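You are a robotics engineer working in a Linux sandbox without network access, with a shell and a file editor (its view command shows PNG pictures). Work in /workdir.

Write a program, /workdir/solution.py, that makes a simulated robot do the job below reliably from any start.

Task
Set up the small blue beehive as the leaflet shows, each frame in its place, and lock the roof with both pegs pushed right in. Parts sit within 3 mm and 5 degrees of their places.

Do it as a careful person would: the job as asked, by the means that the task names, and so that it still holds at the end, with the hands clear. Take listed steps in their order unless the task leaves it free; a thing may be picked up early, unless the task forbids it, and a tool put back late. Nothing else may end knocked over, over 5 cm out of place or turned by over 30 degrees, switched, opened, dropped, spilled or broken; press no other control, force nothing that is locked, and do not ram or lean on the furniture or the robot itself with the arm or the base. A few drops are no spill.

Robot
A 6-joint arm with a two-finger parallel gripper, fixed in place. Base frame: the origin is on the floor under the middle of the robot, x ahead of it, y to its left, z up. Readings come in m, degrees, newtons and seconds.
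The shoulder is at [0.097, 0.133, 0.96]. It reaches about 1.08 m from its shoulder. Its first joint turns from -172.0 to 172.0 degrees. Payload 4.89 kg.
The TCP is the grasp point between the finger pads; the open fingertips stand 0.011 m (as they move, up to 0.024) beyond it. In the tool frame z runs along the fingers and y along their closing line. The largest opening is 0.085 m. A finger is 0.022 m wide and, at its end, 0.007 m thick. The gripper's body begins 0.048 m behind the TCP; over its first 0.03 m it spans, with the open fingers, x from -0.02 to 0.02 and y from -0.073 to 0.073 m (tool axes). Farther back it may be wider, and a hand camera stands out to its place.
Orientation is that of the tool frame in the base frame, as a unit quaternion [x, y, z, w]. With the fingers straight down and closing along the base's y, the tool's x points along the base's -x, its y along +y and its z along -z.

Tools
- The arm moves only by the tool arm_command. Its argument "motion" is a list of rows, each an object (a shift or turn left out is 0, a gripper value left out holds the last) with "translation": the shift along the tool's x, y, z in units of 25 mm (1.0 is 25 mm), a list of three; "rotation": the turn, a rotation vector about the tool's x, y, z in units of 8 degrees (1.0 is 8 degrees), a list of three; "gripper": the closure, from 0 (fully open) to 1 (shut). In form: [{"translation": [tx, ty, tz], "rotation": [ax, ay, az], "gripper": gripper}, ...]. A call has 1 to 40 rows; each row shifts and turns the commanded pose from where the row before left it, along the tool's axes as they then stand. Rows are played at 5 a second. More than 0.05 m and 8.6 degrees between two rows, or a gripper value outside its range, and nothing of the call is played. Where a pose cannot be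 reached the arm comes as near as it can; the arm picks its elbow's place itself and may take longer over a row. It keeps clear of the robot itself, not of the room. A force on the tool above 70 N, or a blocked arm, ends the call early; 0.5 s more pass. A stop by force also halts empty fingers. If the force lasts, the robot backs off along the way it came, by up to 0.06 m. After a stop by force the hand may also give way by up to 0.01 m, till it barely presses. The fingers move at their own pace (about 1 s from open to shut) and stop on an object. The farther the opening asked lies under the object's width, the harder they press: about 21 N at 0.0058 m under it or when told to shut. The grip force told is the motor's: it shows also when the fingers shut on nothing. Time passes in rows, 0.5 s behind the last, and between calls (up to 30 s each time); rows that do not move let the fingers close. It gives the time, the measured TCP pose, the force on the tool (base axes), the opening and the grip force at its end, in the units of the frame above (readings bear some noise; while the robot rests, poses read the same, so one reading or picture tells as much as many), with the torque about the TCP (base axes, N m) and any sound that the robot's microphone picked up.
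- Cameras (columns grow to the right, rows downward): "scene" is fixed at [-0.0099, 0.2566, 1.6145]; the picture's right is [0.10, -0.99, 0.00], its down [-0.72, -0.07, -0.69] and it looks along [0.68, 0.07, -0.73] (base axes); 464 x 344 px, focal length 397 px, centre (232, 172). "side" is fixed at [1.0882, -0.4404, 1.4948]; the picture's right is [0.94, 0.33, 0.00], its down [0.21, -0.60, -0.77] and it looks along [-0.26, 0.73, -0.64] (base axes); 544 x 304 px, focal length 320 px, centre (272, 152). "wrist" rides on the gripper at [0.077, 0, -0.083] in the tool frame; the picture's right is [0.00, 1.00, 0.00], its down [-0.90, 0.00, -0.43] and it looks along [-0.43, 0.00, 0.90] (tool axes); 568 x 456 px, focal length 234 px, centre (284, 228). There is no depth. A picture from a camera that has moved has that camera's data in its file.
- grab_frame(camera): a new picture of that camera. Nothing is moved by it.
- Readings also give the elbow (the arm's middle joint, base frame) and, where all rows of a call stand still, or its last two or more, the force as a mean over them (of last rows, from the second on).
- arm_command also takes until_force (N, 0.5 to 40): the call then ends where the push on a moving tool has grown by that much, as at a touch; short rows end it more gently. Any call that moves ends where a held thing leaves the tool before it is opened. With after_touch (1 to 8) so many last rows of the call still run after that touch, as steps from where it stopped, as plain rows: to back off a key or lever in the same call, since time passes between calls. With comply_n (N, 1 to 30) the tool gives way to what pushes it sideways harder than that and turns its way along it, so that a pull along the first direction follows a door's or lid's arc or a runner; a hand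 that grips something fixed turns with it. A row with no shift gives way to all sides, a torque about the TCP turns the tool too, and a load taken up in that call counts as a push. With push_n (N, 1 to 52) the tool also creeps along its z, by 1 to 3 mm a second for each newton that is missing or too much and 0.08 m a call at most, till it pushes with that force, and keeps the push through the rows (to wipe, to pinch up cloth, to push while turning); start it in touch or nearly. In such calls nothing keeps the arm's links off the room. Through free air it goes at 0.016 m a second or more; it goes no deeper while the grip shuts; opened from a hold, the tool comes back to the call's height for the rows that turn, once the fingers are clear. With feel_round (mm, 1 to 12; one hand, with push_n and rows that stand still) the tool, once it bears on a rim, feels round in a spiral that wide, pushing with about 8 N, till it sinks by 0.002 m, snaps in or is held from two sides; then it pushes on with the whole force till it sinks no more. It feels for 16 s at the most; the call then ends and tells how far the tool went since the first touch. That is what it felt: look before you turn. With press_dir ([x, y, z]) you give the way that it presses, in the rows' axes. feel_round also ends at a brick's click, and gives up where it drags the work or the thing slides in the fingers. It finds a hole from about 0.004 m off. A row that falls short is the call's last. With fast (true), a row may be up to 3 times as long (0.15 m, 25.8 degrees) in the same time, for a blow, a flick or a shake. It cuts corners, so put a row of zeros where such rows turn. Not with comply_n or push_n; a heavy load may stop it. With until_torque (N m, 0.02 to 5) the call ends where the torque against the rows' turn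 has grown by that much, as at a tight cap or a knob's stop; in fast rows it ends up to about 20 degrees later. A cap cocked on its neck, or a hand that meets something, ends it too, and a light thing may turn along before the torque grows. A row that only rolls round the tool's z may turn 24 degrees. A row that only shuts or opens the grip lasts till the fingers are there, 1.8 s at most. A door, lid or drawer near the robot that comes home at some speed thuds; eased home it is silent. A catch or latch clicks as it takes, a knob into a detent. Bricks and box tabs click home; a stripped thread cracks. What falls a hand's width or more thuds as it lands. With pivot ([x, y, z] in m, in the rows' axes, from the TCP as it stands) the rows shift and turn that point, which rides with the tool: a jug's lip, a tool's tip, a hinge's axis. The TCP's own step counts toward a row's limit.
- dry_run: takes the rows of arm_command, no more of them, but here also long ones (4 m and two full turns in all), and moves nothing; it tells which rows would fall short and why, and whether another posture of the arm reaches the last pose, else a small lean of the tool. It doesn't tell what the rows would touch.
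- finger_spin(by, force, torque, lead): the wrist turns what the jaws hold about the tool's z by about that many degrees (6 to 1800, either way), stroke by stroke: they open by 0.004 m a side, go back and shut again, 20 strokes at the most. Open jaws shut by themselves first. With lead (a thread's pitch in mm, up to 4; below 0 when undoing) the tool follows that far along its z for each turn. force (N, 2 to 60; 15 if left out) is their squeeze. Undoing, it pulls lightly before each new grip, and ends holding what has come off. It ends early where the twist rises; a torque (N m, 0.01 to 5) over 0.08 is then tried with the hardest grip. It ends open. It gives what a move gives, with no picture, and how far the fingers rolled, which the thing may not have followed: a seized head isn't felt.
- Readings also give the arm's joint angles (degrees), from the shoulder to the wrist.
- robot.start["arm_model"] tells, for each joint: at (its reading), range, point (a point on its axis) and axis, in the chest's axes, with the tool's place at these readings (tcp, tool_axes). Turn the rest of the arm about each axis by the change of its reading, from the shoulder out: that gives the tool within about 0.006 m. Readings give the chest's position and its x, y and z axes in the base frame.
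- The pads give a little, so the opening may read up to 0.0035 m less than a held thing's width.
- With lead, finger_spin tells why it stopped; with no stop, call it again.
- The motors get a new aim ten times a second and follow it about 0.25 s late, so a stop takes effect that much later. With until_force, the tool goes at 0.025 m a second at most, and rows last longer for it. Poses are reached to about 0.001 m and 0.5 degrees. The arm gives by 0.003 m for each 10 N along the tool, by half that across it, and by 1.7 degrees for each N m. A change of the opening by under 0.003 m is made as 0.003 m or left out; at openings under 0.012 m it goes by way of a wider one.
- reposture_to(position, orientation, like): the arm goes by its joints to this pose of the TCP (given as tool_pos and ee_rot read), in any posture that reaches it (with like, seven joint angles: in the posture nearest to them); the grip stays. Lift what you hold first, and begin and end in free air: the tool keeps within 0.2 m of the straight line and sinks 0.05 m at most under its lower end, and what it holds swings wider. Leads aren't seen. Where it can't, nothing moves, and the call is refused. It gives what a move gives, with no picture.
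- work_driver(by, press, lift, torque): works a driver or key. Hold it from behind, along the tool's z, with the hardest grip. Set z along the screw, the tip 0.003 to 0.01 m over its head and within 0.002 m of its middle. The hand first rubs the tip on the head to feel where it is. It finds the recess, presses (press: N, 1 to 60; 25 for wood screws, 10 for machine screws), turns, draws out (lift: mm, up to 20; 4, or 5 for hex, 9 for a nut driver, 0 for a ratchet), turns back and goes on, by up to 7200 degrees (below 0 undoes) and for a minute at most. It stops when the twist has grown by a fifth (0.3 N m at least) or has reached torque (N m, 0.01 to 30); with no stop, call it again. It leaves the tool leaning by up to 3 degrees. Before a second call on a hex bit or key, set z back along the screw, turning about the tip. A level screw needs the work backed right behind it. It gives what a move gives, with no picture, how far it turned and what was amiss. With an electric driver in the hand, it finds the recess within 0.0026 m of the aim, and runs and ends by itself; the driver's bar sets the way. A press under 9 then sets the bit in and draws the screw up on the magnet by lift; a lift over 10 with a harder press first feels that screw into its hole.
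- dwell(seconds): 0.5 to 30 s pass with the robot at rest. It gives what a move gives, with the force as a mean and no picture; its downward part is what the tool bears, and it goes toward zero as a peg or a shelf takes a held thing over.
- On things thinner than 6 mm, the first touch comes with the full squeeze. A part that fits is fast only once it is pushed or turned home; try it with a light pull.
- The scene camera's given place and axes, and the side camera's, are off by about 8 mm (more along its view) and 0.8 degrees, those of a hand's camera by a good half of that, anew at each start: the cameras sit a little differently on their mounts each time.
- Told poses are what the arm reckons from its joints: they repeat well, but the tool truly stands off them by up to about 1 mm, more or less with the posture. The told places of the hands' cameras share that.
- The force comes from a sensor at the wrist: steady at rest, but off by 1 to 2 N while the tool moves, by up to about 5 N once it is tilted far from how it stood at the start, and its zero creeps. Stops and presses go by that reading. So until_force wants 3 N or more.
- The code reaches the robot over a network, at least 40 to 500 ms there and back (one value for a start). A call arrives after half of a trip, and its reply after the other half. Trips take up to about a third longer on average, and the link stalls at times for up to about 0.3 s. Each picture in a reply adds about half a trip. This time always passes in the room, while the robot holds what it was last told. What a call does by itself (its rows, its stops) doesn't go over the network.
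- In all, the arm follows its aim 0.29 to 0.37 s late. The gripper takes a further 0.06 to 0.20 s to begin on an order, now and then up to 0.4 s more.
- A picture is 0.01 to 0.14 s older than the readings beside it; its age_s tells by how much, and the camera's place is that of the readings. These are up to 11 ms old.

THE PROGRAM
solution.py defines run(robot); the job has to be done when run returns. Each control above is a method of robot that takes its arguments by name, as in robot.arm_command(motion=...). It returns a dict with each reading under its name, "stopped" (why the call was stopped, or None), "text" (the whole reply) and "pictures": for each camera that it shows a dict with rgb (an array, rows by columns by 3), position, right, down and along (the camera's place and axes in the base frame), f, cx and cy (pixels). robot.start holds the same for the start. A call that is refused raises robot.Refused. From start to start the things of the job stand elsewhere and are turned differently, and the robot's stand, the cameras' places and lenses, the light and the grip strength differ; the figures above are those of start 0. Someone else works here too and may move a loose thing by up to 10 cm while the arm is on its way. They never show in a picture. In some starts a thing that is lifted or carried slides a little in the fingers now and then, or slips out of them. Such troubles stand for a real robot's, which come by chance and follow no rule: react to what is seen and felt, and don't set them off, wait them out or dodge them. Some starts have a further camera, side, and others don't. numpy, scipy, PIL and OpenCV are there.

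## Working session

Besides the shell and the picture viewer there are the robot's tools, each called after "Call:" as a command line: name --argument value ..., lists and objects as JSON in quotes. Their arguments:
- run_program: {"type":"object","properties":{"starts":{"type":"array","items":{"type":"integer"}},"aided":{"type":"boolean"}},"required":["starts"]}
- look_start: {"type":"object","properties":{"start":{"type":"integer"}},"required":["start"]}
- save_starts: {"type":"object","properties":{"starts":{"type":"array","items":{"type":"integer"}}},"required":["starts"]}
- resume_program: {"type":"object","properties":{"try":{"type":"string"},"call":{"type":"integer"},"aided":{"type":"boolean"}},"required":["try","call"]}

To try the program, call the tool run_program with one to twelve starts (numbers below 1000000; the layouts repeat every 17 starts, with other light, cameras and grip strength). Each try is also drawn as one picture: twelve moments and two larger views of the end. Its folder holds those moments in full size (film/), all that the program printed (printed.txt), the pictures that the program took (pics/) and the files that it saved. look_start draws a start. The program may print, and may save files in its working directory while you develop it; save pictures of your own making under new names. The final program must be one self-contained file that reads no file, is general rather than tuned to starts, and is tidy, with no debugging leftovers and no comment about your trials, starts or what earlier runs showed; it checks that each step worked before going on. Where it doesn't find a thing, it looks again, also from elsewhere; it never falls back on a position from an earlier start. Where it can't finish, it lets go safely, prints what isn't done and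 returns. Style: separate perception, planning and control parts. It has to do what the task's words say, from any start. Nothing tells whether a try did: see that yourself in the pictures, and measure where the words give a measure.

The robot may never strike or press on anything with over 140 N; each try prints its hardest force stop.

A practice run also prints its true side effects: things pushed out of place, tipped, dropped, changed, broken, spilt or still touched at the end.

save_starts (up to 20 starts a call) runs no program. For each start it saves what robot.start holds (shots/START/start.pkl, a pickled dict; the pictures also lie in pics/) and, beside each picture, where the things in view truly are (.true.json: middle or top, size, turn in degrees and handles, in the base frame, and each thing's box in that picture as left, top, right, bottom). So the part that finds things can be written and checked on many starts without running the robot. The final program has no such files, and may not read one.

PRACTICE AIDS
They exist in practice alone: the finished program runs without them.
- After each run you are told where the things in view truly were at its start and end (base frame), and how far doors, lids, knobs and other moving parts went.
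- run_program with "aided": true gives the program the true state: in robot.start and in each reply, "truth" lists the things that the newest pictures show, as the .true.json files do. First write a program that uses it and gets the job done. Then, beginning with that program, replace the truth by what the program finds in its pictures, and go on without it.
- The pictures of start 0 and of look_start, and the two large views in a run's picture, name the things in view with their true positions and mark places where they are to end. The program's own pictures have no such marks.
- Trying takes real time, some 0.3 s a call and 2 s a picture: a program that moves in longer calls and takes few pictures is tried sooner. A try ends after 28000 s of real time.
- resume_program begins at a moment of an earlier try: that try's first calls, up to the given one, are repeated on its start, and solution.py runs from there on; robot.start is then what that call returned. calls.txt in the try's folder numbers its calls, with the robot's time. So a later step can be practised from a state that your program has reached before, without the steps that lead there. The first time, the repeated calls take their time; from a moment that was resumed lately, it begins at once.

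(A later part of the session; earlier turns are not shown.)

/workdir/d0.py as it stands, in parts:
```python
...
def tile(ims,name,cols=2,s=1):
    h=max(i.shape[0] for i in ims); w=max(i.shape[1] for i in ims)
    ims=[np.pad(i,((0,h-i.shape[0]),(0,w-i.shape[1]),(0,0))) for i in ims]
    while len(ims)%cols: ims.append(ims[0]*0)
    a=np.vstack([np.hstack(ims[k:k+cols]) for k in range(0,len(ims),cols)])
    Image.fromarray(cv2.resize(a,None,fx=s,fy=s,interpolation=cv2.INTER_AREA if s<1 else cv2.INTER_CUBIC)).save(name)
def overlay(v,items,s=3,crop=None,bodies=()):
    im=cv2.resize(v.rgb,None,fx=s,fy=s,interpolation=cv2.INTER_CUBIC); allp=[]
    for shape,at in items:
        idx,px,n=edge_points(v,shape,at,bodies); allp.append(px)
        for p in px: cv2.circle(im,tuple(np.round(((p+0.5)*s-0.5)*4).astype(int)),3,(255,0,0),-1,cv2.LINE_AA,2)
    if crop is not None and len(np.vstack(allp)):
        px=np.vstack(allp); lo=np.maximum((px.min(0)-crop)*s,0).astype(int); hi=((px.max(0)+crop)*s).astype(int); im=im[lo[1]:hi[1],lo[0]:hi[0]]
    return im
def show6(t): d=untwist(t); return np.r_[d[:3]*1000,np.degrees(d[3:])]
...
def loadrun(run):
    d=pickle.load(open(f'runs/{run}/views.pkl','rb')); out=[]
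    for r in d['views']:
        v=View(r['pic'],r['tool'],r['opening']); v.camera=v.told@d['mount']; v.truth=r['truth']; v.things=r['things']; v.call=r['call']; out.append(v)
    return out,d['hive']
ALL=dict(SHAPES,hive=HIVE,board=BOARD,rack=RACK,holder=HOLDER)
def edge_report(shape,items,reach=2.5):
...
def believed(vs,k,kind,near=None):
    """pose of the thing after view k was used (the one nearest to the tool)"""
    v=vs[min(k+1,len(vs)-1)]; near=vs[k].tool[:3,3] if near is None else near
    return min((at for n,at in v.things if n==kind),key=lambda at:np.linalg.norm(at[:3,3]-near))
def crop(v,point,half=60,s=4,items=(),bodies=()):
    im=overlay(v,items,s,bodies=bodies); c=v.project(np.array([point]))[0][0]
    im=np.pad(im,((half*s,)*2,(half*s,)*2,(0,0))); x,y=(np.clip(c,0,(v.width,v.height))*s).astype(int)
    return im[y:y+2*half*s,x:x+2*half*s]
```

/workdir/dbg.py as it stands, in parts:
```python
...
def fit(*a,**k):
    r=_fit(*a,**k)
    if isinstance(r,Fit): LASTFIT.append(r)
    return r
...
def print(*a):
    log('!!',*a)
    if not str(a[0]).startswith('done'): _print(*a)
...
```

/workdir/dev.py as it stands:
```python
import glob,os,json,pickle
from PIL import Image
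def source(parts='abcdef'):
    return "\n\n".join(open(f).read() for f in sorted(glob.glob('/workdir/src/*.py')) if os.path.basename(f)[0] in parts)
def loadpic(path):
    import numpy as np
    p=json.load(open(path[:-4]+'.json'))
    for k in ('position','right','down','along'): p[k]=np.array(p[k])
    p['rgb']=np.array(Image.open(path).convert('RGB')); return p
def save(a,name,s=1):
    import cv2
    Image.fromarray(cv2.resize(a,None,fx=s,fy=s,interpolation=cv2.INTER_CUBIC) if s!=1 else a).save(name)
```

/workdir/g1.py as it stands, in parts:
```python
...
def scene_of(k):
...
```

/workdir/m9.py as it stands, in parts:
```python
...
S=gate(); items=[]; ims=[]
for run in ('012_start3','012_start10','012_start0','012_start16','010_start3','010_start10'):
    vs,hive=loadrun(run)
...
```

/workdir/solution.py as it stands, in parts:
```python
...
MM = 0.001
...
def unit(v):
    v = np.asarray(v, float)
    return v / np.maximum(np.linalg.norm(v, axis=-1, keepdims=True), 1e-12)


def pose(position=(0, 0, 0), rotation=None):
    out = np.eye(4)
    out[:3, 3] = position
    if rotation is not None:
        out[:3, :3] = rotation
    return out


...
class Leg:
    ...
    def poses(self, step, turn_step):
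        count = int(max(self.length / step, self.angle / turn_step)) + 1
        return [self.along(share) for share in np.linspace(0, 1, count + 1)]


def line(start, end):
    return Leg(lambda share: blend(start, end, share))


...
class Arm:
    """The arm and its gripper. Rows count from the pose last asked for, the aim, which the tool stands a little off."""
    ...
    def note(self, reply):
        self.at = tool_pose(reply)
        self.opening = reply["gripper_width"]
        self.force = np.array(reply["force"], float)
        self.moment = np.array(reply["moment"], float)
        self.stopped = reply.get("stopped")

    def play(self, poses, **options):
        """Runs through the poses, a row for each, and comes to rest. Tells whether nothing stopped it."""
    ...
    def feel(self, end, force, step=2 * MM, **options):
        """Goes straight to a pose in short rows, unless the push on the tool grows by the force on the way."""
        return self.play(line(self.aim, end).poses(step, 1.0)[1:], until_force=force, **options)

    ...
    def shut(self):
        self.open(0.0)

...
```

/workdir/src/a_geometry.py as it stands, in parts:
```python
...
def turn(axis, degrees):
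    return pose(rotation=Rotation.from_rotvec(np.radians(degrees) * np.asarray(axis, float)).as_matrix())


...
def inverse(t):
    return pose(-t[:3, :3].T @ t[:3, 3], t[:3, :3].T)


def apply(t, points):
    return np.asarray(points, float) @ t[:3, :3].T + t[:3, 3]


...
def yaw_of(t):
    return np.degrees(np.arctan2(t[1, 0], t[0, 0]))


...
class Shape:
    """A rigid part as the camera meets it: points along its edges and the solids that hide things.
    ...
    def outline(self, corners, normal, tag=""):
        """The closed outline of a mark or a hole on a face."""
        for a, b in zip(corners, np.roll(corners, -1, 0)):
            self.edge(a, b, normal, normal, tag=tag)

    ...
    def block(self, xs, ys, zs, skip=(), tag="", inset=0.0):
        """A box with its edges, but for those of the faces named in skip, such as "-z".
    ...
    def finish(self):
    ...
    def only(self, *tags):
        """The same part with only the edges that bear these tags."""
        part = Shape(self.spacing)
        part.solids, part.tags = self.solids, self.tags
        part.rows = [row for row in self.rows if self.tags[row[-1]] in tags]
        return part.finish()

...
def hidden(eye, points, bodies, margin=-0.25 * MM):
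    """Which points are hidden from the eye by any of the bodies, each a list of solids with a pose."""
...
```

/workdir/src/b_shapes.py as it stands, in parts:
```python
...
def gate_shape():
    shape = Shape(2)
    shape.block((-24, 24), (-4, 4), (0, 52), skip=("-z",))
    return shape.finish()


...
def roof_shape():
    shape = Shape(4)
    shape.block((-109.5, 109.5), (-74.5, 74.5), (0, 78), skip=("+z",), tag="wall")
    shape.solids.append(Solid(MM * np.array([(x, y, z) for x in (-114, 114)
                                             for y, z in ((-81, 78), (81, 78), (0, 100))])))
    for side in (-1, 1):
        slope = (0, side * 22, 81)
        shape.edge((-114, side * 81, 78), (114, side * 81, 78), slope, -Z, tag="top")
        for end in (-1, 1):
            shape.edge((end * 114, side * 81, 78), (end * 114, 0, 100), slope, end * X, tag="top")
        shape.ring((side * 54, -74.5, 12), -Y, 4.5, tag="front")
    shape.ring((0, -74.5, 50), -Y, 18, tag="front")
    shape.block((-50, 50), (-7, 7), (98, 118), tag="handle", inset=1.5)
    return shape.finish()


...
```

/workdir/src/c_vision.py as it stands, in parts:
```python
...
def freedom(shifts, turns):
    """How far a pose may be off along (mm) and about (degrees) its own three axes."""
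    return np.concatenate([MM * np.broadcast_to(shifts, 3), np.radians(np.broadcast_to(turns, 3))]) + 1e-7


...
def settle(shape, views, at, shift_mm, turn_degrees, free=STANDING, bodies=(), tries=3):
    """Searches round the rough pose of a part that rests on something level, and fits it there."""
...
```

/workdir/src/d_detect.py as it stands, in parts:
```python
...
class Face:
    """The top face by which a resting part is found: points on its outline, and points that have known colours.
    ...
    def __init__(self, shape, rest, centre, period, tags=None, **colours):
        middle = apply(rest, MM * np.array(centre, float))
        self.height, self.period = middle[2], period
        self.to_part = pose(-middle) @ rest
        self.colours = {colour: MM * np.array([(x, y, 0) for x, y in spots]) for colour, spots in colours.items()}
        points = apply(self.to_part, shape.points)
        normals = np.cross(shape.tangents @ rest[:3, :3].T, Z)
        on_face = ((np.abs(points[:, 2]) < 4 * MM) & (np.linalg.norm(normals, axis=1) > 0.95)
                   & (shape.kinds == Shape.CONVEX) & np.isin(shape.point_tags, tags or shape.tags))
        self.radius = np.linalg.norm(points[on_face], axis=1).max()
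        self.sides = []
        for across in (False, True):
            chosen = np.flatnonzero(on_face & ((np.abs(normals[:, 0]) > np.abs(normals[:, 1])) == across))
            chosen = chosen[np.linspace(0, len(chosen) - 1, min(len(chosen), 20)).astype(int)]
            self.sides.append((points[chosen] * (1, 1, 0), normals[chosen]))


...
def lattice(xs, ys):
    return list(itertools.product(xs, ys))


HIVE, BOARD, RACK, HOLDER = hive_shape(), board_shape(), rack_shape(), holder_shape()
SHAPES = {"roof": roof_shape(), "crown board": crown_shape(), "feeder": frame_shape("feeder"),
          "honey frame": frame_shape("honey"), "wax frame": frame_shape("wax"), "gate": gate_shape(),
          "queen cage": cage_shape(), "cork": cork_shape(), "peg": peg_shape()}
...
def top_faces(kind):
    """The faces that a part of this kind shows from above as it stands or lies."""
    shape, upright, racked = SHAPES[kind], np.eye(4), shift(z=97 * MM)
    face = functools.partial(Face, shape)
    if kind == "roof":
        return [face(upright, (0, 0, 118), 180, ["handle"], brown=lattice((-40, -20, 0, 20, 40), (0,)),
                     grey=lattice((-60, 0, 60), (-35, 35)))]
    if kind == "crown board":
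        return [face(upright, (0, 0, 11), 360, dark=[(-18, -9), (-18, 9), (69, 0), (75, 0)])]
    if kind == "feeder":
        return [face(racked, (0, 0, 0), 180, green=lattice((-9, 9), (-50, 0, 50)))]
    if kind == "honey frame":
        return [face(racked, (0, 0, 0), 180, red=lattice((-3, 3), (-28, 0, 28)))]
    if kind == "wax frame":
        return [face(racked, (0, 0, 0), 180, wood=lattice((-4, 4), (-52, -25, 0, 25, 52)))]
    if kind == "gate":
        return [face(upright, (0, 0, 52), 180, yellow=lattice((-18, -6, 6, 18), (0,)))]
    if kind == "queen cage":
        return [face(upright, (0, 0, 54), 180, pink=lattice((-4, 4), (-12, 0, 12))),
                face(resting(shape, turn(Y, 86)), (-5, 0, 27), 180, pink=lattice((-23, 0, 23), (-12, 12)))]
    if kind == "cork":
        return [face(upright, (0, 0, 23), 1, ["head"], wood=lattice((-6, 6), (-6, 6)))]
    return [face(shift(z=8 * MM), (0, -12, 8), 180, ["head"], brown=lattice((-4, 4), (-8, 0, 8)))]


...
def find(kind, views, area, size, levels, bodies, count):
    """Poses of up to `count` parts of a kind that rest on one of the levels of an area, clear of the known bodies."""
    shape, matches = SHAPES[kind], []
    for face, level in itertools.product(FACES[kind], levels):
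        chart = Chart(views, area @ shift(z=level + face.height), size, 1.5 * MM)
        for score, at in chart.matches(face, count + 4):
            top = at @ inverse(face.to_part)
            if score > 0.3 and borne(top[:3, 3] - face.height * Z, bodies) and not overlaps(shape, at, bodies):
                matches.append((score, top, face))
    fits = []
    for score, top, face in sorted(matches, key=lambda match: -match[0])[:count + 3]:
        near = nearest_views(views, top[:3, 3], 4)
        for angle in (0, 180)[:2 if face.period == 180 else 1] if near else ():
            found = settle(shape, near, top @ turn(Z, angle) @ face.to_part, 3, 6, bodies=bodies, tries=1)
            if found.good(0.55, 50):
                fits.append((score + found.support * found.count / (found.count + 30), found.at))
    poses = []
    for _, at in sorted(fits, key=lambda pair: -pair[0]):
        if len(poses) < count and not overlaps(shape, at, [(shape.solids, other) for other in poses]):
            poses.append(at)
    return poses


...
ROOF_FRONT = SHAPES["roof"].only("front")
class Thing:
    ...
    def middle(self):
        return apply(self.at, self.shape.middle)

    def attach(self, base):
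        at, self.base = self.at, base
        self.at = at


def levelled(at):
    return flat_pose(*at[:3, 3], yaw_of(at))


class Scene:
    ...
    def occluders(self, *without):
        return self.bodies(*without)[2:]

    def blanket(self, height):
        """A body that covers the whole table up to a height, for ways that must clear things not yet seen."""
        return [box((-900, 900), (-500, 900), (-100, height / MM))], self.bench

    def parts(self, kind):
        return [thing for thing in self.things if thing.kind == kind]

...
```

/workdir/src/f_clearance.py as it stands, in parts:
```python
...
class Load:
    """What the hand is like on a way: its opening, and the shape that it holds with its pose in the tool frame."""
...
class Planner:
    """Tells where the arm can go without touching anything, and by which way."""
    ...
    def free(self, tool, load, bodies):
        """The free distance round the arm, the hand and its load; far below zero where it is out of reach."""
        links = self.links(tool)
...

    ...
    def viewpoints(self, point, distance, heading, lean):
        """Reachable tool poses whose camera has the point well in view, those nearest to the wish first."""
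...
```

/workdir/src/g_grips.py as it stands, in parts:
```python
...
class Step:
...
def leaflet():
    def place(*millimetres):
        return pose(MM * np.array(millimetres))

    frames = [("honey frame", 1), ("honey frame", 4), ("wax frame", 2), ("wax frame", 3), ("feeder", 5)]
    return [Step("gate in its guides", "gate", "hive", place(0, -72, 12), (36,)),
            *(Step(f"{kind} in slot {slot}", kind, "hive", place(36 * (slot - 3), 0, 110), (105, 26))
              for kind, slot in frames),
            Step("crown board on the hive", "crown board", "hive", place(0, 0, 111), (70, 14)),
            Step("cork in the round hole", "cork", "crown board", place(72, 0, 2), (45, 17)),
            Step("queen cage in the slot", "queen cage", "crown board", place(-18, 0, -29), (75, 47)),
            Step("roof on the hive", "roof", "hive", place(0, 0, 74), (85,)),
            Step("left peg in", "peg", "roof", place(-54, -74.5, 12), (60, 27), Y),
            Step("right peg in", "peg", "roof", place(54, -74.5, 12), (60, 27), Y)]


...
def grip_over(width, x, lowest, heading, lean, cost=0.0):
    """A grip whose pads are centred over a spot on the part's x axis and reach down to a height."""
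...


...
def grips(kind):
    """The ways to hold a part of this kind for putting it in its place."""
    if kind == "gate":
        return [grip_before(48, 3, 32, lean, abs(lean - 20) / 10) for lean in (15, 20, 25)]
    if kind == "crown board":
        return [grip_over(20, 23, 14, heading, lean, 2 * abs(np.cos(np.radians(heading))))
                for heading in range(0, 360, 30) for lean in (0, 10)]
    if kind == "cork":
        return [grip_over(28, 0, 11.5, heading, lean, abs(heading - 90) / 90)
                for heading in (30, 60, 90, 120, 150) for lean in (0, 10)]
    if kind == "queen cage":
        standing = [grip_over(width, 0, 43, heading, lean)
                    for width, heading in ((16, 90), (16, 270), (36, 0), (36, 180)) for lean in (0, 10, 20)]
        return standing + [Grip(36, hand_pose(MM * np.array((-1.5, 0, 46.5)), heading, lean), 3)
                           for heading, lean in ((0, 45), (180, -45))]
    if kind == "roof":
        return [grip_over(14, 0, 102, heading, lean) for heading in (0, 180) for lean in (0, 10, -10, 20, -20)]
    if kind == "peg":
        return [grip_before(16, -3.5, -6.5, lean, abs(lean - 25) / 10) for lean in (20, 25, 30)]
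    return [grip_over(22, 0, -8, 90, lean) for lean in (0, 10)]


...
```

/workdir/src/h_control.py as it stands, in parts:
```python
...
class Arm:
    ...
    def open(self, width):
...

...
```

View /workdir/v/a.png

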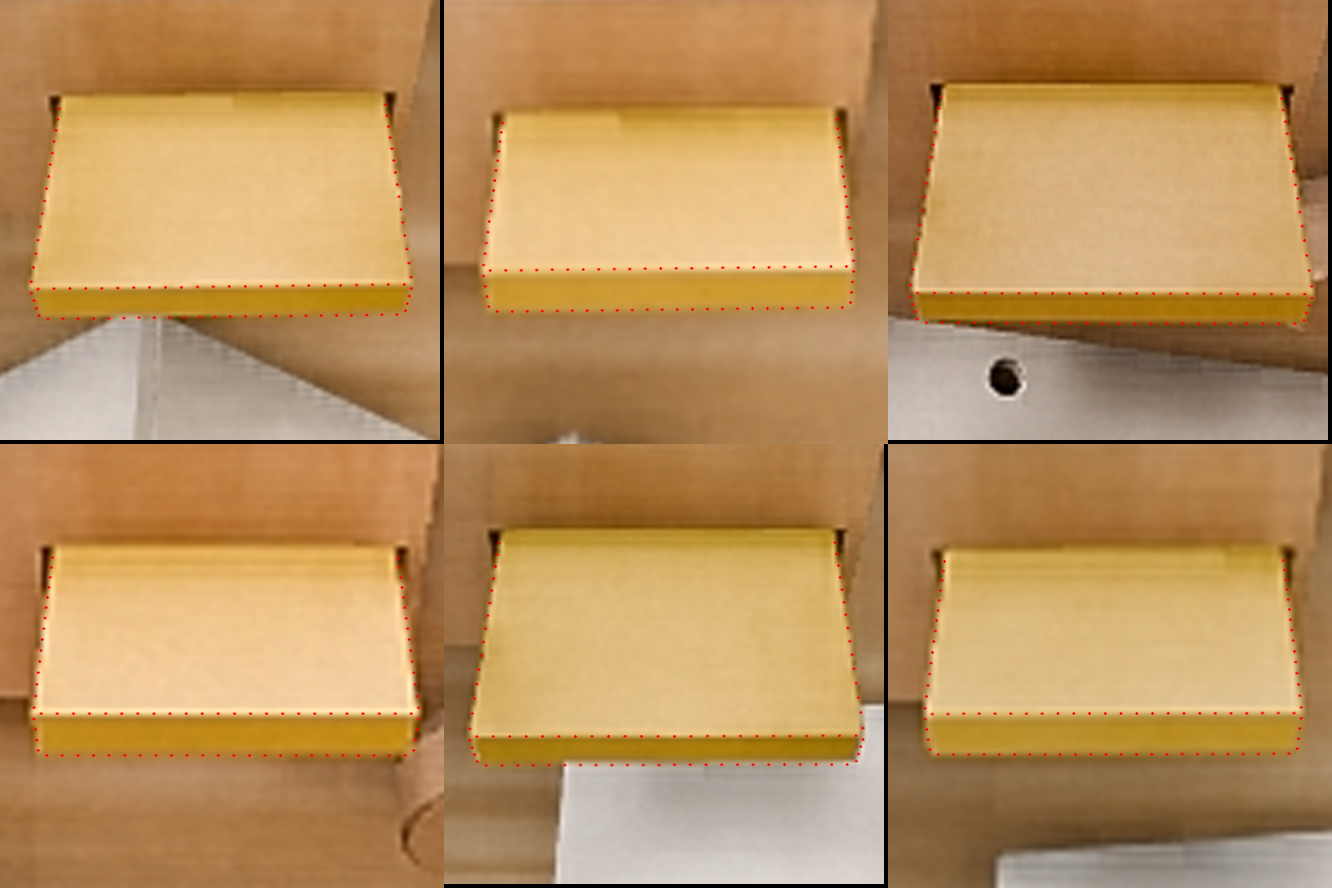

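```bash
cd /workdir && cat > m10.py <<'E'
from d0 import *
S=SHAPES['roof']; items=[]; ims=[]
vs,hive=loadrun('012_start3')
def bod(v): return [(ALL[n].solids,a) for n,a in v.things if n not in('roof','board') and n in ALL]
at=[a for n,a in vs[79].things if n=='roof'][0]; at=levelled(at); at[2,3]=hive[2,3]
use=[v for v in vs[:83] if np.linalg.norm(v.eye-at[:3,3])<0.45 and v.opening>0.027 and (v in vs[:19] or v in vs[78:])]
f=fit(S.only('wall','top'),use,at,freedom((2,2,0.1),(0.05,0.05,2)),bodies=bod(vs[79]))
print(len(use),f.support,show6(inverse(at)@f.at))
items+=[(v,f.at,bod(v)) for v in use]
edge_report(S,items,3)
print([o for o in vs[85].truth if 'roof' in o['name']])
ims=[overlay(vs[k],[(S,f.at)],2,bodies=bod(vs[k])) for k in (79,82)]
at2=believed(vs,92,'roof')
ims+=[overlay(vs[k],[(S,at2),(SHAPES['peg'],believed(vs,k,'peg'))],2) for k in (90,92)]
tile(ims,'v/a.png',2,0.7)
E
python m10.py
```

```text
15 0.9095622119815668 [-0.27 -0.1   0.   -0.02 -0.01  0.04]
  1 wall     dir x at [ 0.  74.5  0. ] -> [-0.   75.53  1.09] sd [3.   0.44 0.51] 8 rms 0.17
  2 wall     dir y at [-109.5   -0.     0. ] -> [-109.96   -0.      0.41] sd [0.36 3.   0.43] 5 rms 0.08
  3 wall     dir y at [109.5  -0.    0. ] -> [110.34   0.    -0.12] sd [0.58 3.   2.97] 1 rms 0.03
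  4 wall     dir z at [-109.5  -74.5   39. ] -> [-110.2   -75.16   39.  ] sd [2.06 2.21 3.  ] 1 rms 0.05
  5 wall     dir z at [-109.5   74.5   39. ] -> [-109.98   75.05   39.  ] sd [0.19 0.2  3.  ] 8 rms 0.10
  6 wall     dir z at [109.5 -74.5  39. ] -> [110.32 -74.6   39.  ] sd [0.52 2.98 3.  ] 1 rms 0.05
  7 wall     dir z at [109.5  74.5  39. ] -> [109.98  75.27  39.  ] sd [0.22 0.39 3.  ] 5 rms 0.10
  8 top      dir x at [  0. -81.  78.] -> [  0.   -81.08  77.96] sd [3.   0.29 0.43] 7 rms 0.23
  9 top      dir y at [-114.   -40.5   89. ] -> [-114.03  -40.58   89.29] sd [0.11 2.9  0.82] 7 rms 0.25
 10 top      dir y at [114.  -40.5  89. ] -> [114.45 -40.73  89.86] sd [0.41 2.9  0.85] 5 rms 0.17
 12 top      dir x at [ 0. 81. 78.] -> [ 0.   81.21 77.2 ] sd [3.   0.09 0.14] 12 rms 0.21
 13 top      dir y at [-114.    40.5   89. ] -> [-114.04   40.55   89.17] sd [0.09 2.9  0.81] 9 rms 0.20
 14 top      dir y at [114.   40.5  89. ] -> [114.29  40.8   90.09] sd [0.21 2.9  0.81] 8 rms 0.17
 18 handle   dir x at [  0.    -6.55 117.55] -> [  0.    -7.68 117.31] sd [3.   0.11 0.26] 6 rms 0.20
 19 handle   dir x at [ 0.    6.55 98.45] -> [-0.    7.55 99.54] sd [3.   0.31 0.33] 6 rms 0.30
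 20 handle   dir x at [  0.     6.55 117.55] -> [ -0.     6.71 117.59] sd [3.   0.19 0.29] 6 rms 0.75
 23 handle   dir y at [-49.55   0.   117.55] -> [-48.78   0.   117.58] sd [0.11 3.   0.27] 6 rms 0.42
 24 handle   dir y at [ 49.55   0.   117.55] -> [ 50.25   0.   116.24] sd [0.18 3.   0.2 ] 6 rms 0.21
 25 handle   dir z at [-49.55  -6.55 108.  ] -> [-48.5   -7.79 108.  ] sd [0.72 0.31 3.  ] 6 rms 0.31
 26 handle   dir z at [-49.55   6.55 108.  ] -> [-50.45   7.08 108.  ] sd [0.4  0.12 3.  ] 7 rms 0.27
 27 handle   dir z at [ 49.55  -6.55 108.  ] -> [ 49.97  -6.49 108.  ] sd [0.77 2.44 3.  ] 2 rms 0.10
 28 handle   dir z at [ 49.55   6.55 108.  ] -> [ 50.31   6.72 108.  ] sd [0.23 0.31 3.  ] 4 rms 0.16
[{'name': 'hive roof', 'centre': [0.567, 0.305, 0.886], 'size': [0.228, 0.162, 0.118], 'yaw': -45.0, 'tilt': 0, 'foot_top_z': [0.827, 0.945]}, {'name': 'roof peg', 'centre': [0.535, 0.142, 0.76], 'size': [0.016, 0.045, 0.016], 'yaw': 29.0, 'tilt': 0, 'foot_top_z': [0.752, 0.768]}, {'name': 'roof peg', 'centre': [0.579, 0.063, 0.76], 'size': [0.016, 0.045, 0.016], 'yaw': -45.0, 'tilt': 0, 'foot_top_z': [0.752, 0.768]}]
```

View /workdir/v/a.png

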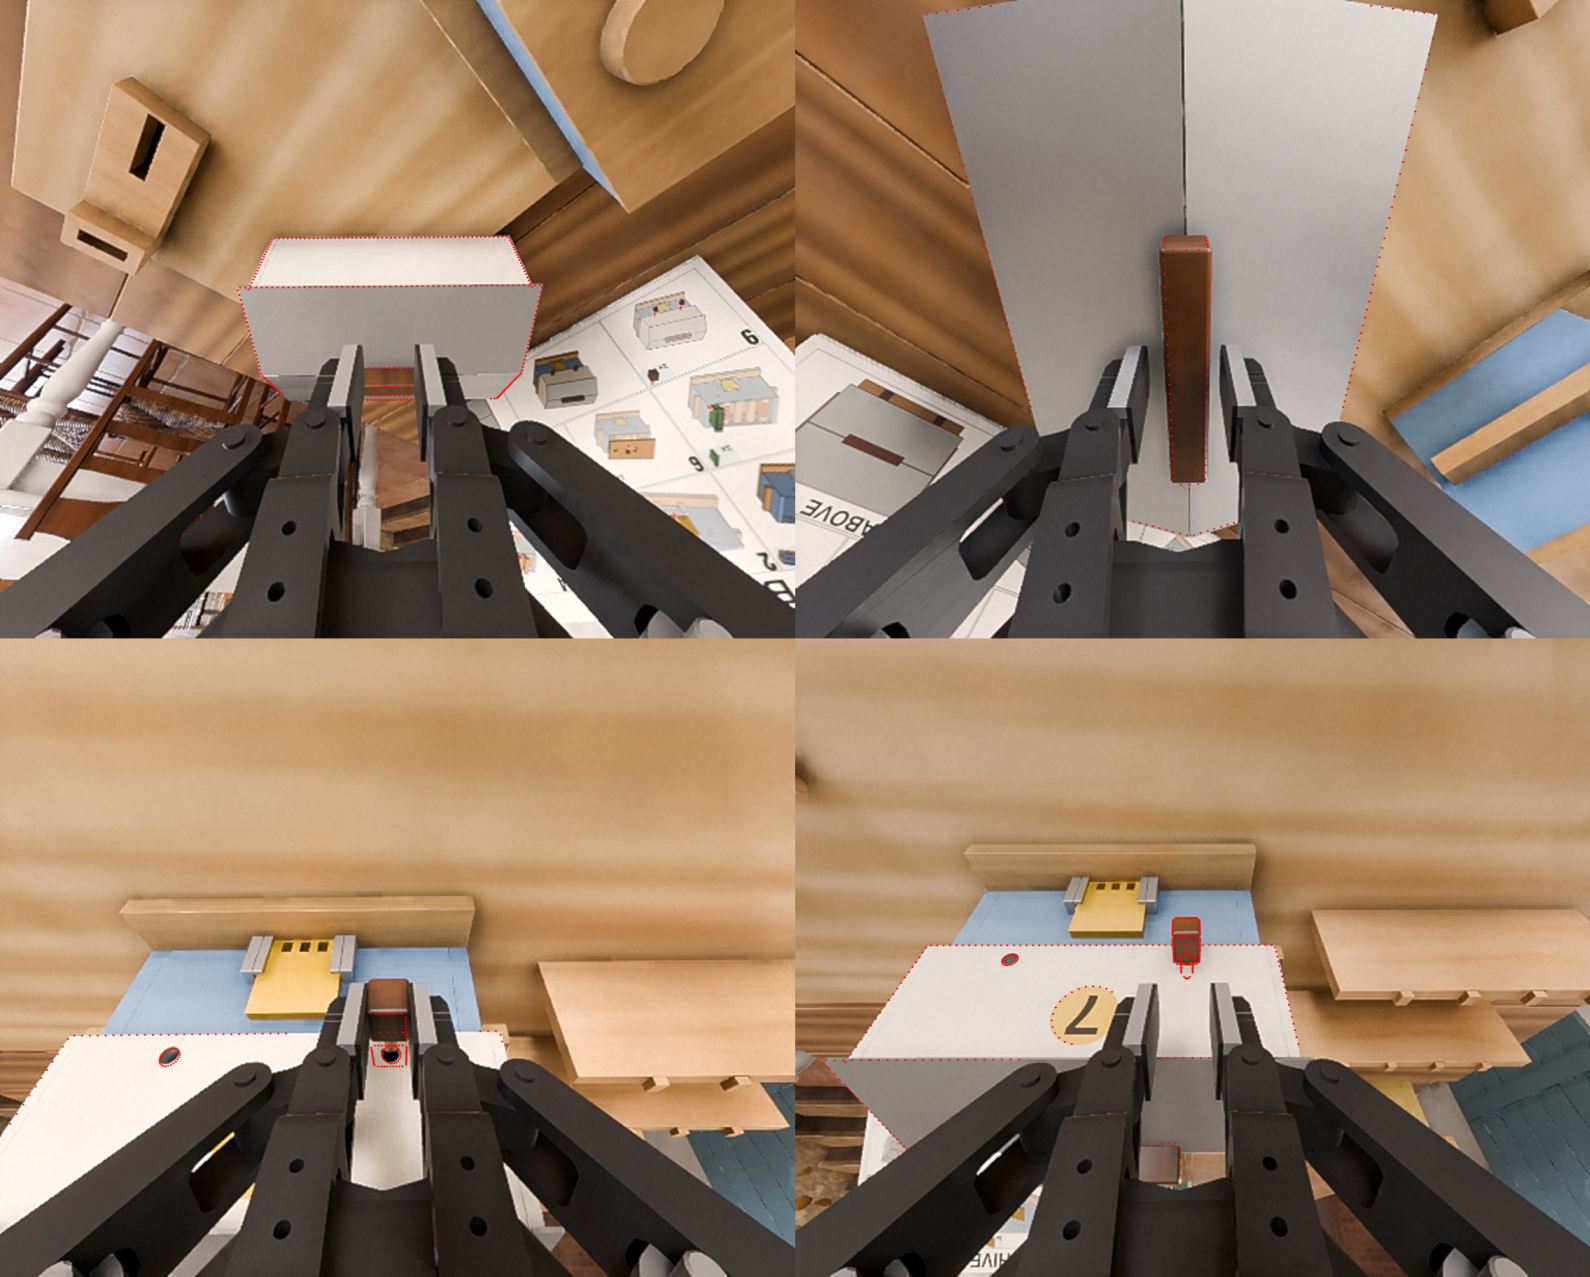

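```bash
cd /workdir && python - <<'E'
def sub(f,a,b):
    s=open(f).read(); assert s.count(a)>=1,(f,a); open(f,'w').write(s.replace(a,b))
sub('src/b_shapes.py','(-109.5, 109.5), (-74.5, 74.5)','(-110, 110), (-75, 75)')
sub('src/b_shapes.py','-74.5','-75')
sub('src/b_shapes.py','(-50, 50), (-7, 7), (98, 118), tag="handle", inset=1.5','(-50, 50), (-8, 8), (98, 118), tag="handle", inset=1.5')
sub('src/g_grips.py','-74.5','-75')
sub('src/g_grips.py','place(0, 0, 74)','place(0, 0, 75)')
sub('src/g_grips.py','grip_over(14, 0, 102','grip_over(16, 0, 102')
sub('src/b_shapes.py','''    shape.block((-24, 24), (-4, 4), (0, 52), skip=("-z",))
''','''    shape.block((-24, 24), (-4, 4), (0, 52), tag="plate")
    for side, x in itertools.product((-1, 1), (-11, 0, 11)):
        shape.outline(np.array([(x + dx, 4 * side, z) for dx, z in ((-3, 2), (3, 2), (3, 10), (-3, 10))]), side * Y)
''')
sub('src/d_detect.py','''return [face(upright, (0, 0, 52), 180, yellow=lattice((-18, -6, 6, 18), (0,)))]''','''return [Face(shape.only("plate"), upright, (0, 0, 52), 180, yellow=lattice((-18, -6, 6, 18), (0,)))]''')
sub('src/d_detect.py','self.height, self.period = middle[2], period','self.shape, self.height, self.period = shape, middle[2], period')
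sub('src/d_detect.py','found = settle(shape, near, top @','found = settle(face.shape, near, top @')
E
cat > m10.py <<'E'
from d0 import *
S=SHAPES['roof']; items=[]; ims=[]
vs,hive=loadrun('012_start3')
h=[a for n,a in vs[92].things if n=='hive'][0]
at=levelled(believed(vs,92,'roof'))
use=vs[89:96]
fh=fit(HIVE,use,h,freedom((1,1,1),(0.05,0.05,2)),bodies=[(S.solids,at)])
f=fit(S.only('wall','top'),use,at,freedom((2,2,2),(0.05,0.05,2)))
print(fh.support,f.support,show6(inverse(fh.at)@f.at))
for tag in (14,):
  for e in np.unique(S.edges[S.point_tags=='front']):
    p=Shape(4); p.solids=S.solids; p.tags=S.tags; p.rows=[r for r in S.rows if r[-1]==e]; p.finish()
    g=fit(p,use,f.at,freedom((2,0.01,2),0.001),frame=f.at); print(e,p.points.mean(0)*1000,g.support,g.count,show6(inverse(f.at)@g.at))
vs,hive=loadrun('012_start3')
for e in np.unique(HIVE.edges[HIVE.point_tags=='hole']):
    p=Shape(4); p.solids=HIVE.solids; p.tags=HIVE.tags; p.rows=[r for r in HIVE.rows if r[-1]==e]; p.finish()
    g=fit(p,vs[:22],hive,freedom((2,0.01,2),0.001),frame=hive); print(e,p.points.mean(0)*1000,g.support,g.count,show6(inverse(hive)@g.at))
P=SHAPES['peg']
g=fit(P,vs[92:96],believed(vs,92,'peg'),freedom(3,8),bodies=[(S.solids,f.at)]); print(g.support,show6(inverse(f.at)@g.at))
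tile([crop(vs[k],apply(f.at,(-0.054,-0.08,0.012)),40,7,[(P,g.at)] if k>91 else [],[(S.solids,f.at)]) for k in (90,91,92,94)],'v/a.png',4,0.7)
E
python m10.py
```

```text
0.8700427089688835 0.805607476635514 [ 0.24  1.24 75.12 -0.   -0.02 -0.05]
11 [-54. -75.  12.] 0.4166666666666667 168 [ 0.23  0.   -0.64  0.   -0.    0.  ]
15 [ 54. -75.  12.] 0.9876543209876543 162 [-0.05  0.   -0.91  0.    0.    0.  ]
16 [ -0. -75.  50.] 1.0 32 [ 0.09  0.   -0.2   0.    0.   -0.  ]
16 [-54. -67.  86.] 1.0 81 [ 0.14 -0.    0.08  0.    0.    0.  ]
45 [ 54. -67.  86.] 0.9767441860465116 129 [ 0.24 -0.    0.17  0.    0.   -0.  ]
1.0 [-53.81 -74.85   8.9    6.22  -1.17   0.04]
```

View /workdir/v/a.png

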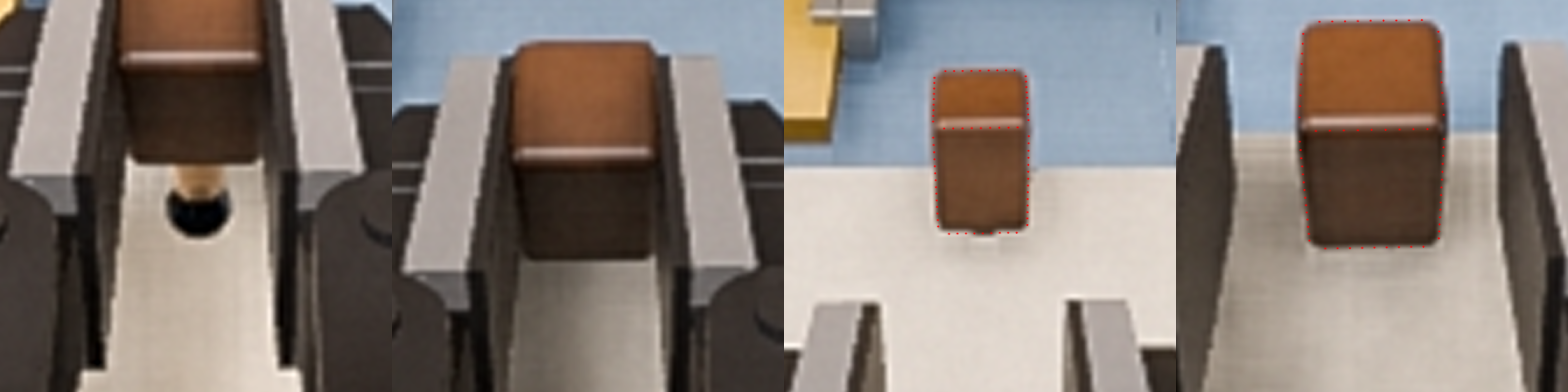

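```bash
cd /workdir && sed -i 's/shape.ring((side \* 54, -75, 12)/shape.ring((side * 54, -75, 11)/' src/b_shapes.py && sed -i 's/-75, 12), (60, 27)/-75, 11), (60, 27)/' src/g_grips.py && cat > exp2.py <<'E'
def run(robot):
    arm=Arm.__new__(Arm); arm.robot=robot; arm.note(robot.dwell(seconds=0.5)); arm.aim=arm.at
    Hy=unit((1,1,0)); t0=arm.at.copy()
    def say(tag,pic=False):
        s=f'{tag} moved {(arm.at-t0)[:3,3]@Hy*1000:.1f} dz {(arm.at-t0)[2,3]*1000:.1f} Fy {arm.force@Hy:.1f} Fz {arm.force[2]:.1f} w {arm.opening*1000:.1f} {(arm.stopped or "")[:20]}'
        if pic:
            r=robot.grab_frame(camera='wrist')
            s+=' '+str([(o['name'][:8],o['centre'],o['yaw'],o['tilt']) for o in r['truth'] if o['name'] in('roof peg','hive body','hive roof') and o['centre'][2]>0.79])
        print(s)
    say('start',True)
    for k in range(1,7):
        arm.play([pose(Hy*k*MM)@t0]); arm.aim=pose(Hy*k*MM)@t0; say(f'push{k}',k in(3,6))
    arm.open(0.02); say('open',True)
    arm.note(robot.dwell(seconds=20)); say('wait',True)
    t1=arm.at.copy()
    arm.play(line(arm.aim,pose(-Hy*0.042)@t1).poses(0.01,3)[1:]); arm.shut()
    arm.feel(pose(-Hy*0.015)@t1,3,1*MM); say('tip',True)
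    arm.play(line(arm.aim,pose(-Hy*0.042)@t1).poses(0.002,3)[1:]); say('back',True)
E
python - <<'E'
from dev import source
open('solution.py','w').write(source('abcdefgh')+open('exp2.py').read())
E
```

```text
(no output)
```

Call:
resume_program --try "012_start3" --call 254 --aided true

```text
start 3: the program ran to its end; ended at 535 s after 20 calls; force stops 0; side effects: none; picture: runs/013_start3/film.png
truly, at the start (base frame, m): red-marked honey frame middle [0.36, 0.552, 0.806], turned -45.0 degrees; pale wax frame middle [0.457, 0.455, 0.806], turned -45.0 degrees; pale wax frame middle [0.327, 0.585, 0.806], turned -45.0 degrees; red-marked honey frame middle [0.425, 0.487, 0.806], turned -45.0 degrees; frame feeder middle [0.392, 0.52, 0.806], turned -45.0 degrees; entrance gate middle [0.677, -0.006, 0.778], turned -45.0 degrees; crown board middle [0.272, 0.392, 0.766], turned -45.0 degrees; queen cage middle [0.692, -0.125, 0.779], turned -104.0 degrees; cork bung middle [0.584, 0.01, 0.763], turned 77.0 degrees; hive roof middle [0.842, 0.156, 0.811], turned 88.0 degrees; roof peg middle [0.535, 0.142, 0.76], turned 29.0 degrees; roof peg middle [0.579, 0.063, 0.76], turned -45.0 degrees; hive body middle [0.554, 0.292, 0.81], turned -45.0 degrees; hive board middle [0.527, 0.265, 0.791], turned -45.0 degrees
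truly, at the end (base frame, m): red-marked honey frame middle [0.592, 0.28, 0.819], turned -45.0 degrees; pale wax frame middle [0.542, 0.331, 0.819], turned -45.0 degrees; pale wax frame middle [0.567, 0.306, 0.819], turned -45.0 degrees; red-marked honey frame middle [0.516, 0.357, 0.819], turned -45.0 degrees; frame feeder middle [0.617, 0.254, 0.819], turned -45.0 degrees; entrance gate middle [0.515, 0.256, 0.79], turned -46.0 degrees; crown board middle [0.567, 0.305, 0.877], turned -46.0 degrees; queen cage middle [0.555, 0.318, 0.861], turned -46.0 degrees; cork bung middle [0.618, 0.253, 0.876], turned 128.0 degrees; hive roof middle [0.568, 0.307, 0.886], turned -46.0 degrees; roof peg middle [0.476, 0.29, 0.837], turned -46.0 degrees; roof peg middle [0.579, 0.063, 0.76], turned -45.0 degrees; hive board middle [0.527, 0.265, 0.791], turned -45.0 degrees; hive body middle [0.555, 0.294, 0.81], turned -46.0 degrees
start moved 0.0 dz 0.0 Fy -0.1 Fz 0.0 w 16.1  [('hive roo', [0.567, 0.305, 0.886], -45.0, 0), ('roof peg', [0.475, 0.289, 0.837], -45.0, 1), ('hive bod', [0.554, 0.292, 0.81], -45.0, 0)]
push1 moved 0.1 dz 0.0 Fy -4.2 Fz 0.5 w 16.1 
push2 moved 0.1 dz 0.0 Fy -4.0 Fz 0.4 w 16.1 
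push3 moved 0.3 dz 0.1 Fy -8.6 Fz 1.2 w 16.1  [('hive roo', [0.567, 0.305, 0.886], -45.0, 0), ('roof peg', [0.475, 0.289, 0.837], -45.0, 1), ('hive bod', [0.554, 0.292, 0.81], -45.0, 0)]
push4 moved 0.8 dz 0.3 Fy -9.3 Fz 1.3 w 16.1 
push5 moved 2.0 dz 0.4 Fy -10.7 Fz 1.2 w 16.1 
push6 moved 2.2 dz 0.3 Fy -10.0 Fz 0.6 w 16.1  [('hive roo', [0.568, 0.307, 0.886], -46.0, 0), ('roof peg', [0.476, 0.291, 0.837], -45.0, 1), ('hive bod', [0.555, 0.294, 0.81], -46.0, 0)]
open moved 2.1 dz 0.3 Fy -0.1 Fz -0.2 w 19.6  [('hive roo', [0.568, 0.307, 0.886], -46.0, 0), ('roof peg', [0.475, 0.29, 0.837], -45.0, 7), ('hive bod', [0.555, 0.294, 0.81], -46.0, 0)]
wait moved 2.1 dz 0.3 Fy -0.1 Fz -0.4 w 19.6  [('hive roo', [0.568, 0.307, 0.886], -46.0, 0), ('roof peg', [0.475, 0.29, 0.837], -45.0, 7), ('hive bod', [0.555, 0.294, 0.81], -46.0, 0)]
tip moved -17.9 dz 0.3 Fy -0.7 Fz -0.4 w 0.0 stopped in row 25: t [('hive roo', [0.568, 0.307, 0.886], -46.0, 0), ('roof peg', [0.476, 0.291, 0.837], -46.0, 1), ('hive bod', [0.555, 0.294, 0.81], -46.0, 0)]
back moved -39.8 dz 0.8 Fy 0.4 Fz -0.5 w 0.0  [('hive roo', [0.568, 0.307, 0.886], -46.0, 0), ('roof peg', [0.476, 0.29, 0.837], -46.0, 7), ('hive bod', [0.555, 0.294, 0.81], -46.0, 0)]
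```

```bash
cd /workdir && cat g1.py fake.py lay.py | head -90; ls shots | head -30 | tr '\n' ' '
```

```text
from d0 import *
exec(source('efg'))
LAY={};START={}
for k in range(17):
    d={}
    for f in sorted(glob.glob(f'shots/{k}/pics/*.true.json')):
        t=json.load(open(f)); t=t if isinstance(t,list) else t.get('things',t)
        for o in t: d[(o['name'],tuple(o['centre']))]=o
    LAY[k]=list(d.values()); START[k]=pickle.load(open(f'shots/{k}/start.pkl','rb'))
K={'roof':'roof','crown':'crown board','feeder':'feeder','honey':'honey frame','wax':'wax frame','gate':'gate','cage':'queen cage','cork':'cork','peg':'peg'}
def scene_of(k):
    g=[o for o in LAY[k] if o['name']=='entrance gate'][0]['centre']
    H=flat_pose(g[0]-0.124,g[1]+0.298,0.752,-45)@shift(0,0.0165,0)
    sc=Scene(H); sc.things.append(Thing('board',BOARD,H@shift(y=-0.0547)))
    for o in LAY[k]:
        n=NAMES.get(o['name'])
        if n in K:
            at=truth_pose(o)
            if n=='cage' and o['tilt']>40:
                at=flat_pose(*o['centre'][:2],0.740,o['yaw']+180)@resting(SHAPES['queen cage'],turn(Y,86)); at[:2,3]+=np.array(o['centre'][:2])-apply(at,(0,0,0.027))[:2]
            sc.things.append(Thing(K[n],SHAPES[K[n]],at))
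    sc.things.append(Thing('rack',RACK,sc.parts('feeder')[0].at@shift(z=-0.097)))
    sc.things.append(Thing('holder',HOLDER,sc.parts('gate')[0].at))
    return sc
if __name__=='__main__':
  for k in range(17):
    sc=scene_of(k); pl=Planner(START[k]); hd=Handling(pl); out=f'{k:2d}'; t=time.time()
    for st in leaflet():
        site=sc.parts(st.site)[0]; c=[p for p in sc.parts(st.kind) if p.base is None]
        if not c: out+=f' | {st.kind[:4]} unseen'; continue
        part=c[0]
        o,to=hd.plan(part,st,sc)
        if o is None: out+=f' | {st.kind[:4]} NONE'
        else:
            out+=f' | {st.kind[:4]} {o.cost:.1f}'
            if to is not st:
                out+=f' stage{to.place[0,3]*1000:.0f},{yaw_of(to.place):.0f},z{to.place[2,2]:.1f} w{o.grip.width*1000:.0f}'; part.at=sc.parts('board')[0].at@to.place; o,to=hd.plan(part,st,sc); out+=f' {o.cost:.1f}'
        part.at=site.at@st.place; part.attach(site)
    print(out,'%.1fs'%(time.time()-t))
import pickle,sys,time
from dev import *
exec(source('abcdefh'))
from lay import START,hive_of
for k in (0,4,10,11):
    plan=Planner(START[k]); at=tool_pose(START[k]); hive=hive_of(k); load=Load(0.085)
    def zone(h,top): return [([box((-900,900),(-900,900),(-100,top)),box((-900,900),(240,900),(0,275))],h)]
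    t=time.time()
    for p,d,h,l in [((0,0,116),.36,0,-10),((0,0,116),0.2,0,-15),((0,0,116),0.2,-60,5),((0,0,116),0.2,-130,-10),((0,-40,90),0.25,0,25),((0,0,116),0.2,60,5),((0,0,116),0.2,130,-10)]+[((x,-60,0),.29,0,-15) for x in (-380,-230,-80,70,220,370,480)]:
        for tool in plan.viewpoints(apply(hive,MM*np.array(p)),d,yaw_of(hive)+90+h,l):
            if plan.free(tool,load,zone(hive,130))<0.015: continue
            legs=plan.route(at,tool,load,zone(hive,130))
            if legs is None: print('x',end=''); continue
            at=tool; L=inverse(hive)@tool; print(f'[{np.degrees(np.arctan2(-L[1,0],-L[0,0]))-90:.0f},{np.degrees(np.arcsin(-L[2,0])):.0f},z{L[2,3]*1000:.0f},{len(legs)}]',end=' '); break
        else: print('none',end=' ')
    print('%.1fs'%(time.time()-t),len(load.points))
from m1 import *
import glob
exec(source('e'))
LAY={};START={}
for k in range(17):
    d={}
    for f in sorted(glob.glob(f'shots/{k}/pics/*.true.json')):
        t=json.load(open(f)); t=t if isinstance(t,list) else t.get('things',t)
        for o in t: d[(o['name'],tuple(o['centre']))]=o
    LAY[k]=list(d.values()); START[k]=pickle.load(open(f'shots/{k}/start.pkl','rb'))
def hive_of(k):
    g=[o for o in LAY[k] if o['name']=='entrance gate'][0]['centre']
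    return flat_pose(g[0]-0.124,g[1]+0.298,0.752,-45)@shift(0,0.0165,0)
if __name__=='__main__':
  for k in range(17):
    kin=Kinematics(START[k]); H=hive_of(k)
    out=f'{k:2d} foot {kin.foot.round(2)} hive {H[0,3]:.2f},{H[1,3]:.2f} '
    for o in sorted(LAY[k],key=lambda o:o['name']):
        n={'hive roof':'roof','queen cage':'cage','crown board':'crown','cork bung':'cork','roof peg':'peg'}.get(o['name'])
        if n:
            p=apply(inverse(H),o['centre'])*1000; v=np.array(o['centre'])-kin.foot
            out+=f"| {n} {p[0]:.0f},{p[1]:.0f} {wrap(o['yaw']+45):.0f}"+(f" r{np.hypot(*v[:2]):.2f} rel{wrap(o['yaw']-np.degrees(np.arctan2(v[1],v[0]))):.0f}" if n in('roof','cage') else '')+(f" z{o['foot_top_z'][0]}" if o['foot_top_z'][0]<0.751 else '')+(f" T{o['tilt']}" if o['tilt'] else '')
    print(out)
0 1 10 11 12 13 14 15 16 2 3 4 5 6 7 8 9 
```

```bash
cd /workdir && cat > g3.py <<'E'
from g1 import *
for k in range(17):
    sc=scene_of(k); pl=Planner(START[k]); roof=sc.parts('roof')[0]
    for st in leaflet()[:9]:
        c=[p for p in sc.parts(st.kind) if p.base is None]
        if c: c[0].at=sc.parts(st.site)[0].at@st.place; c[0].attach(sc.parts(st.site)[0])
    out=f'{k:2d} '+str(show6(inverse(sc.bench)@roof.at).round()[[0,1,5]])
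    for at in (roof.at,roof.at@turn(Z,180)):
        marks,bodies=apply(at,ROOF_FRONT.points[::3]),sc.occluders(); best=(0,)
        for d in (0.27,0.21):
            for tool in pl.viewpoints(apply(at,MM*np.array((0,-75,40))),d,yaw_of(at)+90,20):
                eye=(tool@pl.bracket)[:3,3]
                q=np.mean(np.maximum(unit(eye-marks)@-at[:3,1],0)*~hidden(eye,marks,bodies))
                if q>best[0] and pl.free(tool,Load(0.03),sc.bodies()+[sc.blanket(0.125)])>0.015: best=(q,d)
        out+=f' | {best[0]:.2f} {best[1:]}'
    print(out)
E
python g3.py
```

```text
 0 [236.  57.  96.] | 0.42 (0.27,) | 0.46 (0.27,)
 1 [326.  31. 177.] | 0.00 () | 0.82 (0.27,)
 2 [230.  59. -98.] | 0.57 (0.27,) | 0.59 (0.27,)
 3 [301.  92. 133.] | 0.27 (0.27,) | 0.82 (0.27,)
 4 [247.  57.  97.] | 0.22 (0.27,) | 0.52 (0.27,)
 5 [255.  78.  -6.] | 0.82 (0.27,) | 0.00 ()
 6 [ 310.   72. -123.] | 0.72 (0.27,) | 0.80 (0.27,)
 7 [ 305.  102. -167.] | 0.09 (0.27,) | 0.82 (0.27,)
 8 [313.  70.  96.] | 0.62 (0.27,) | 0.72 (0.27,)
 9 [320.  82.  53.] | 0.72 (0.27,) | 0.59 (0.27,)
10 [292.  72. -17.] | 0.82 (0.27,) | 0.21 (0.27,)
11 [ 292.   73. -178.] | 0.00 () | 0.82 (0.27,)
12 [258. -10. -10.] | 0.82 (0.27,) | 0.46 (0.27,)
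13 [283.  70. -48.] | 0.79 (0.27,) | 0.00 ()
14 [276.  49. -88.] | 0.62 (0.27,) | 0.42 (0.27,)
15 [ 316.   90. -117.] | 0.79 (0.27,) | 0.72 (0.27,)
16 [311.  39. 131.] | 0.00 () | 0.82 (0.27,)
```

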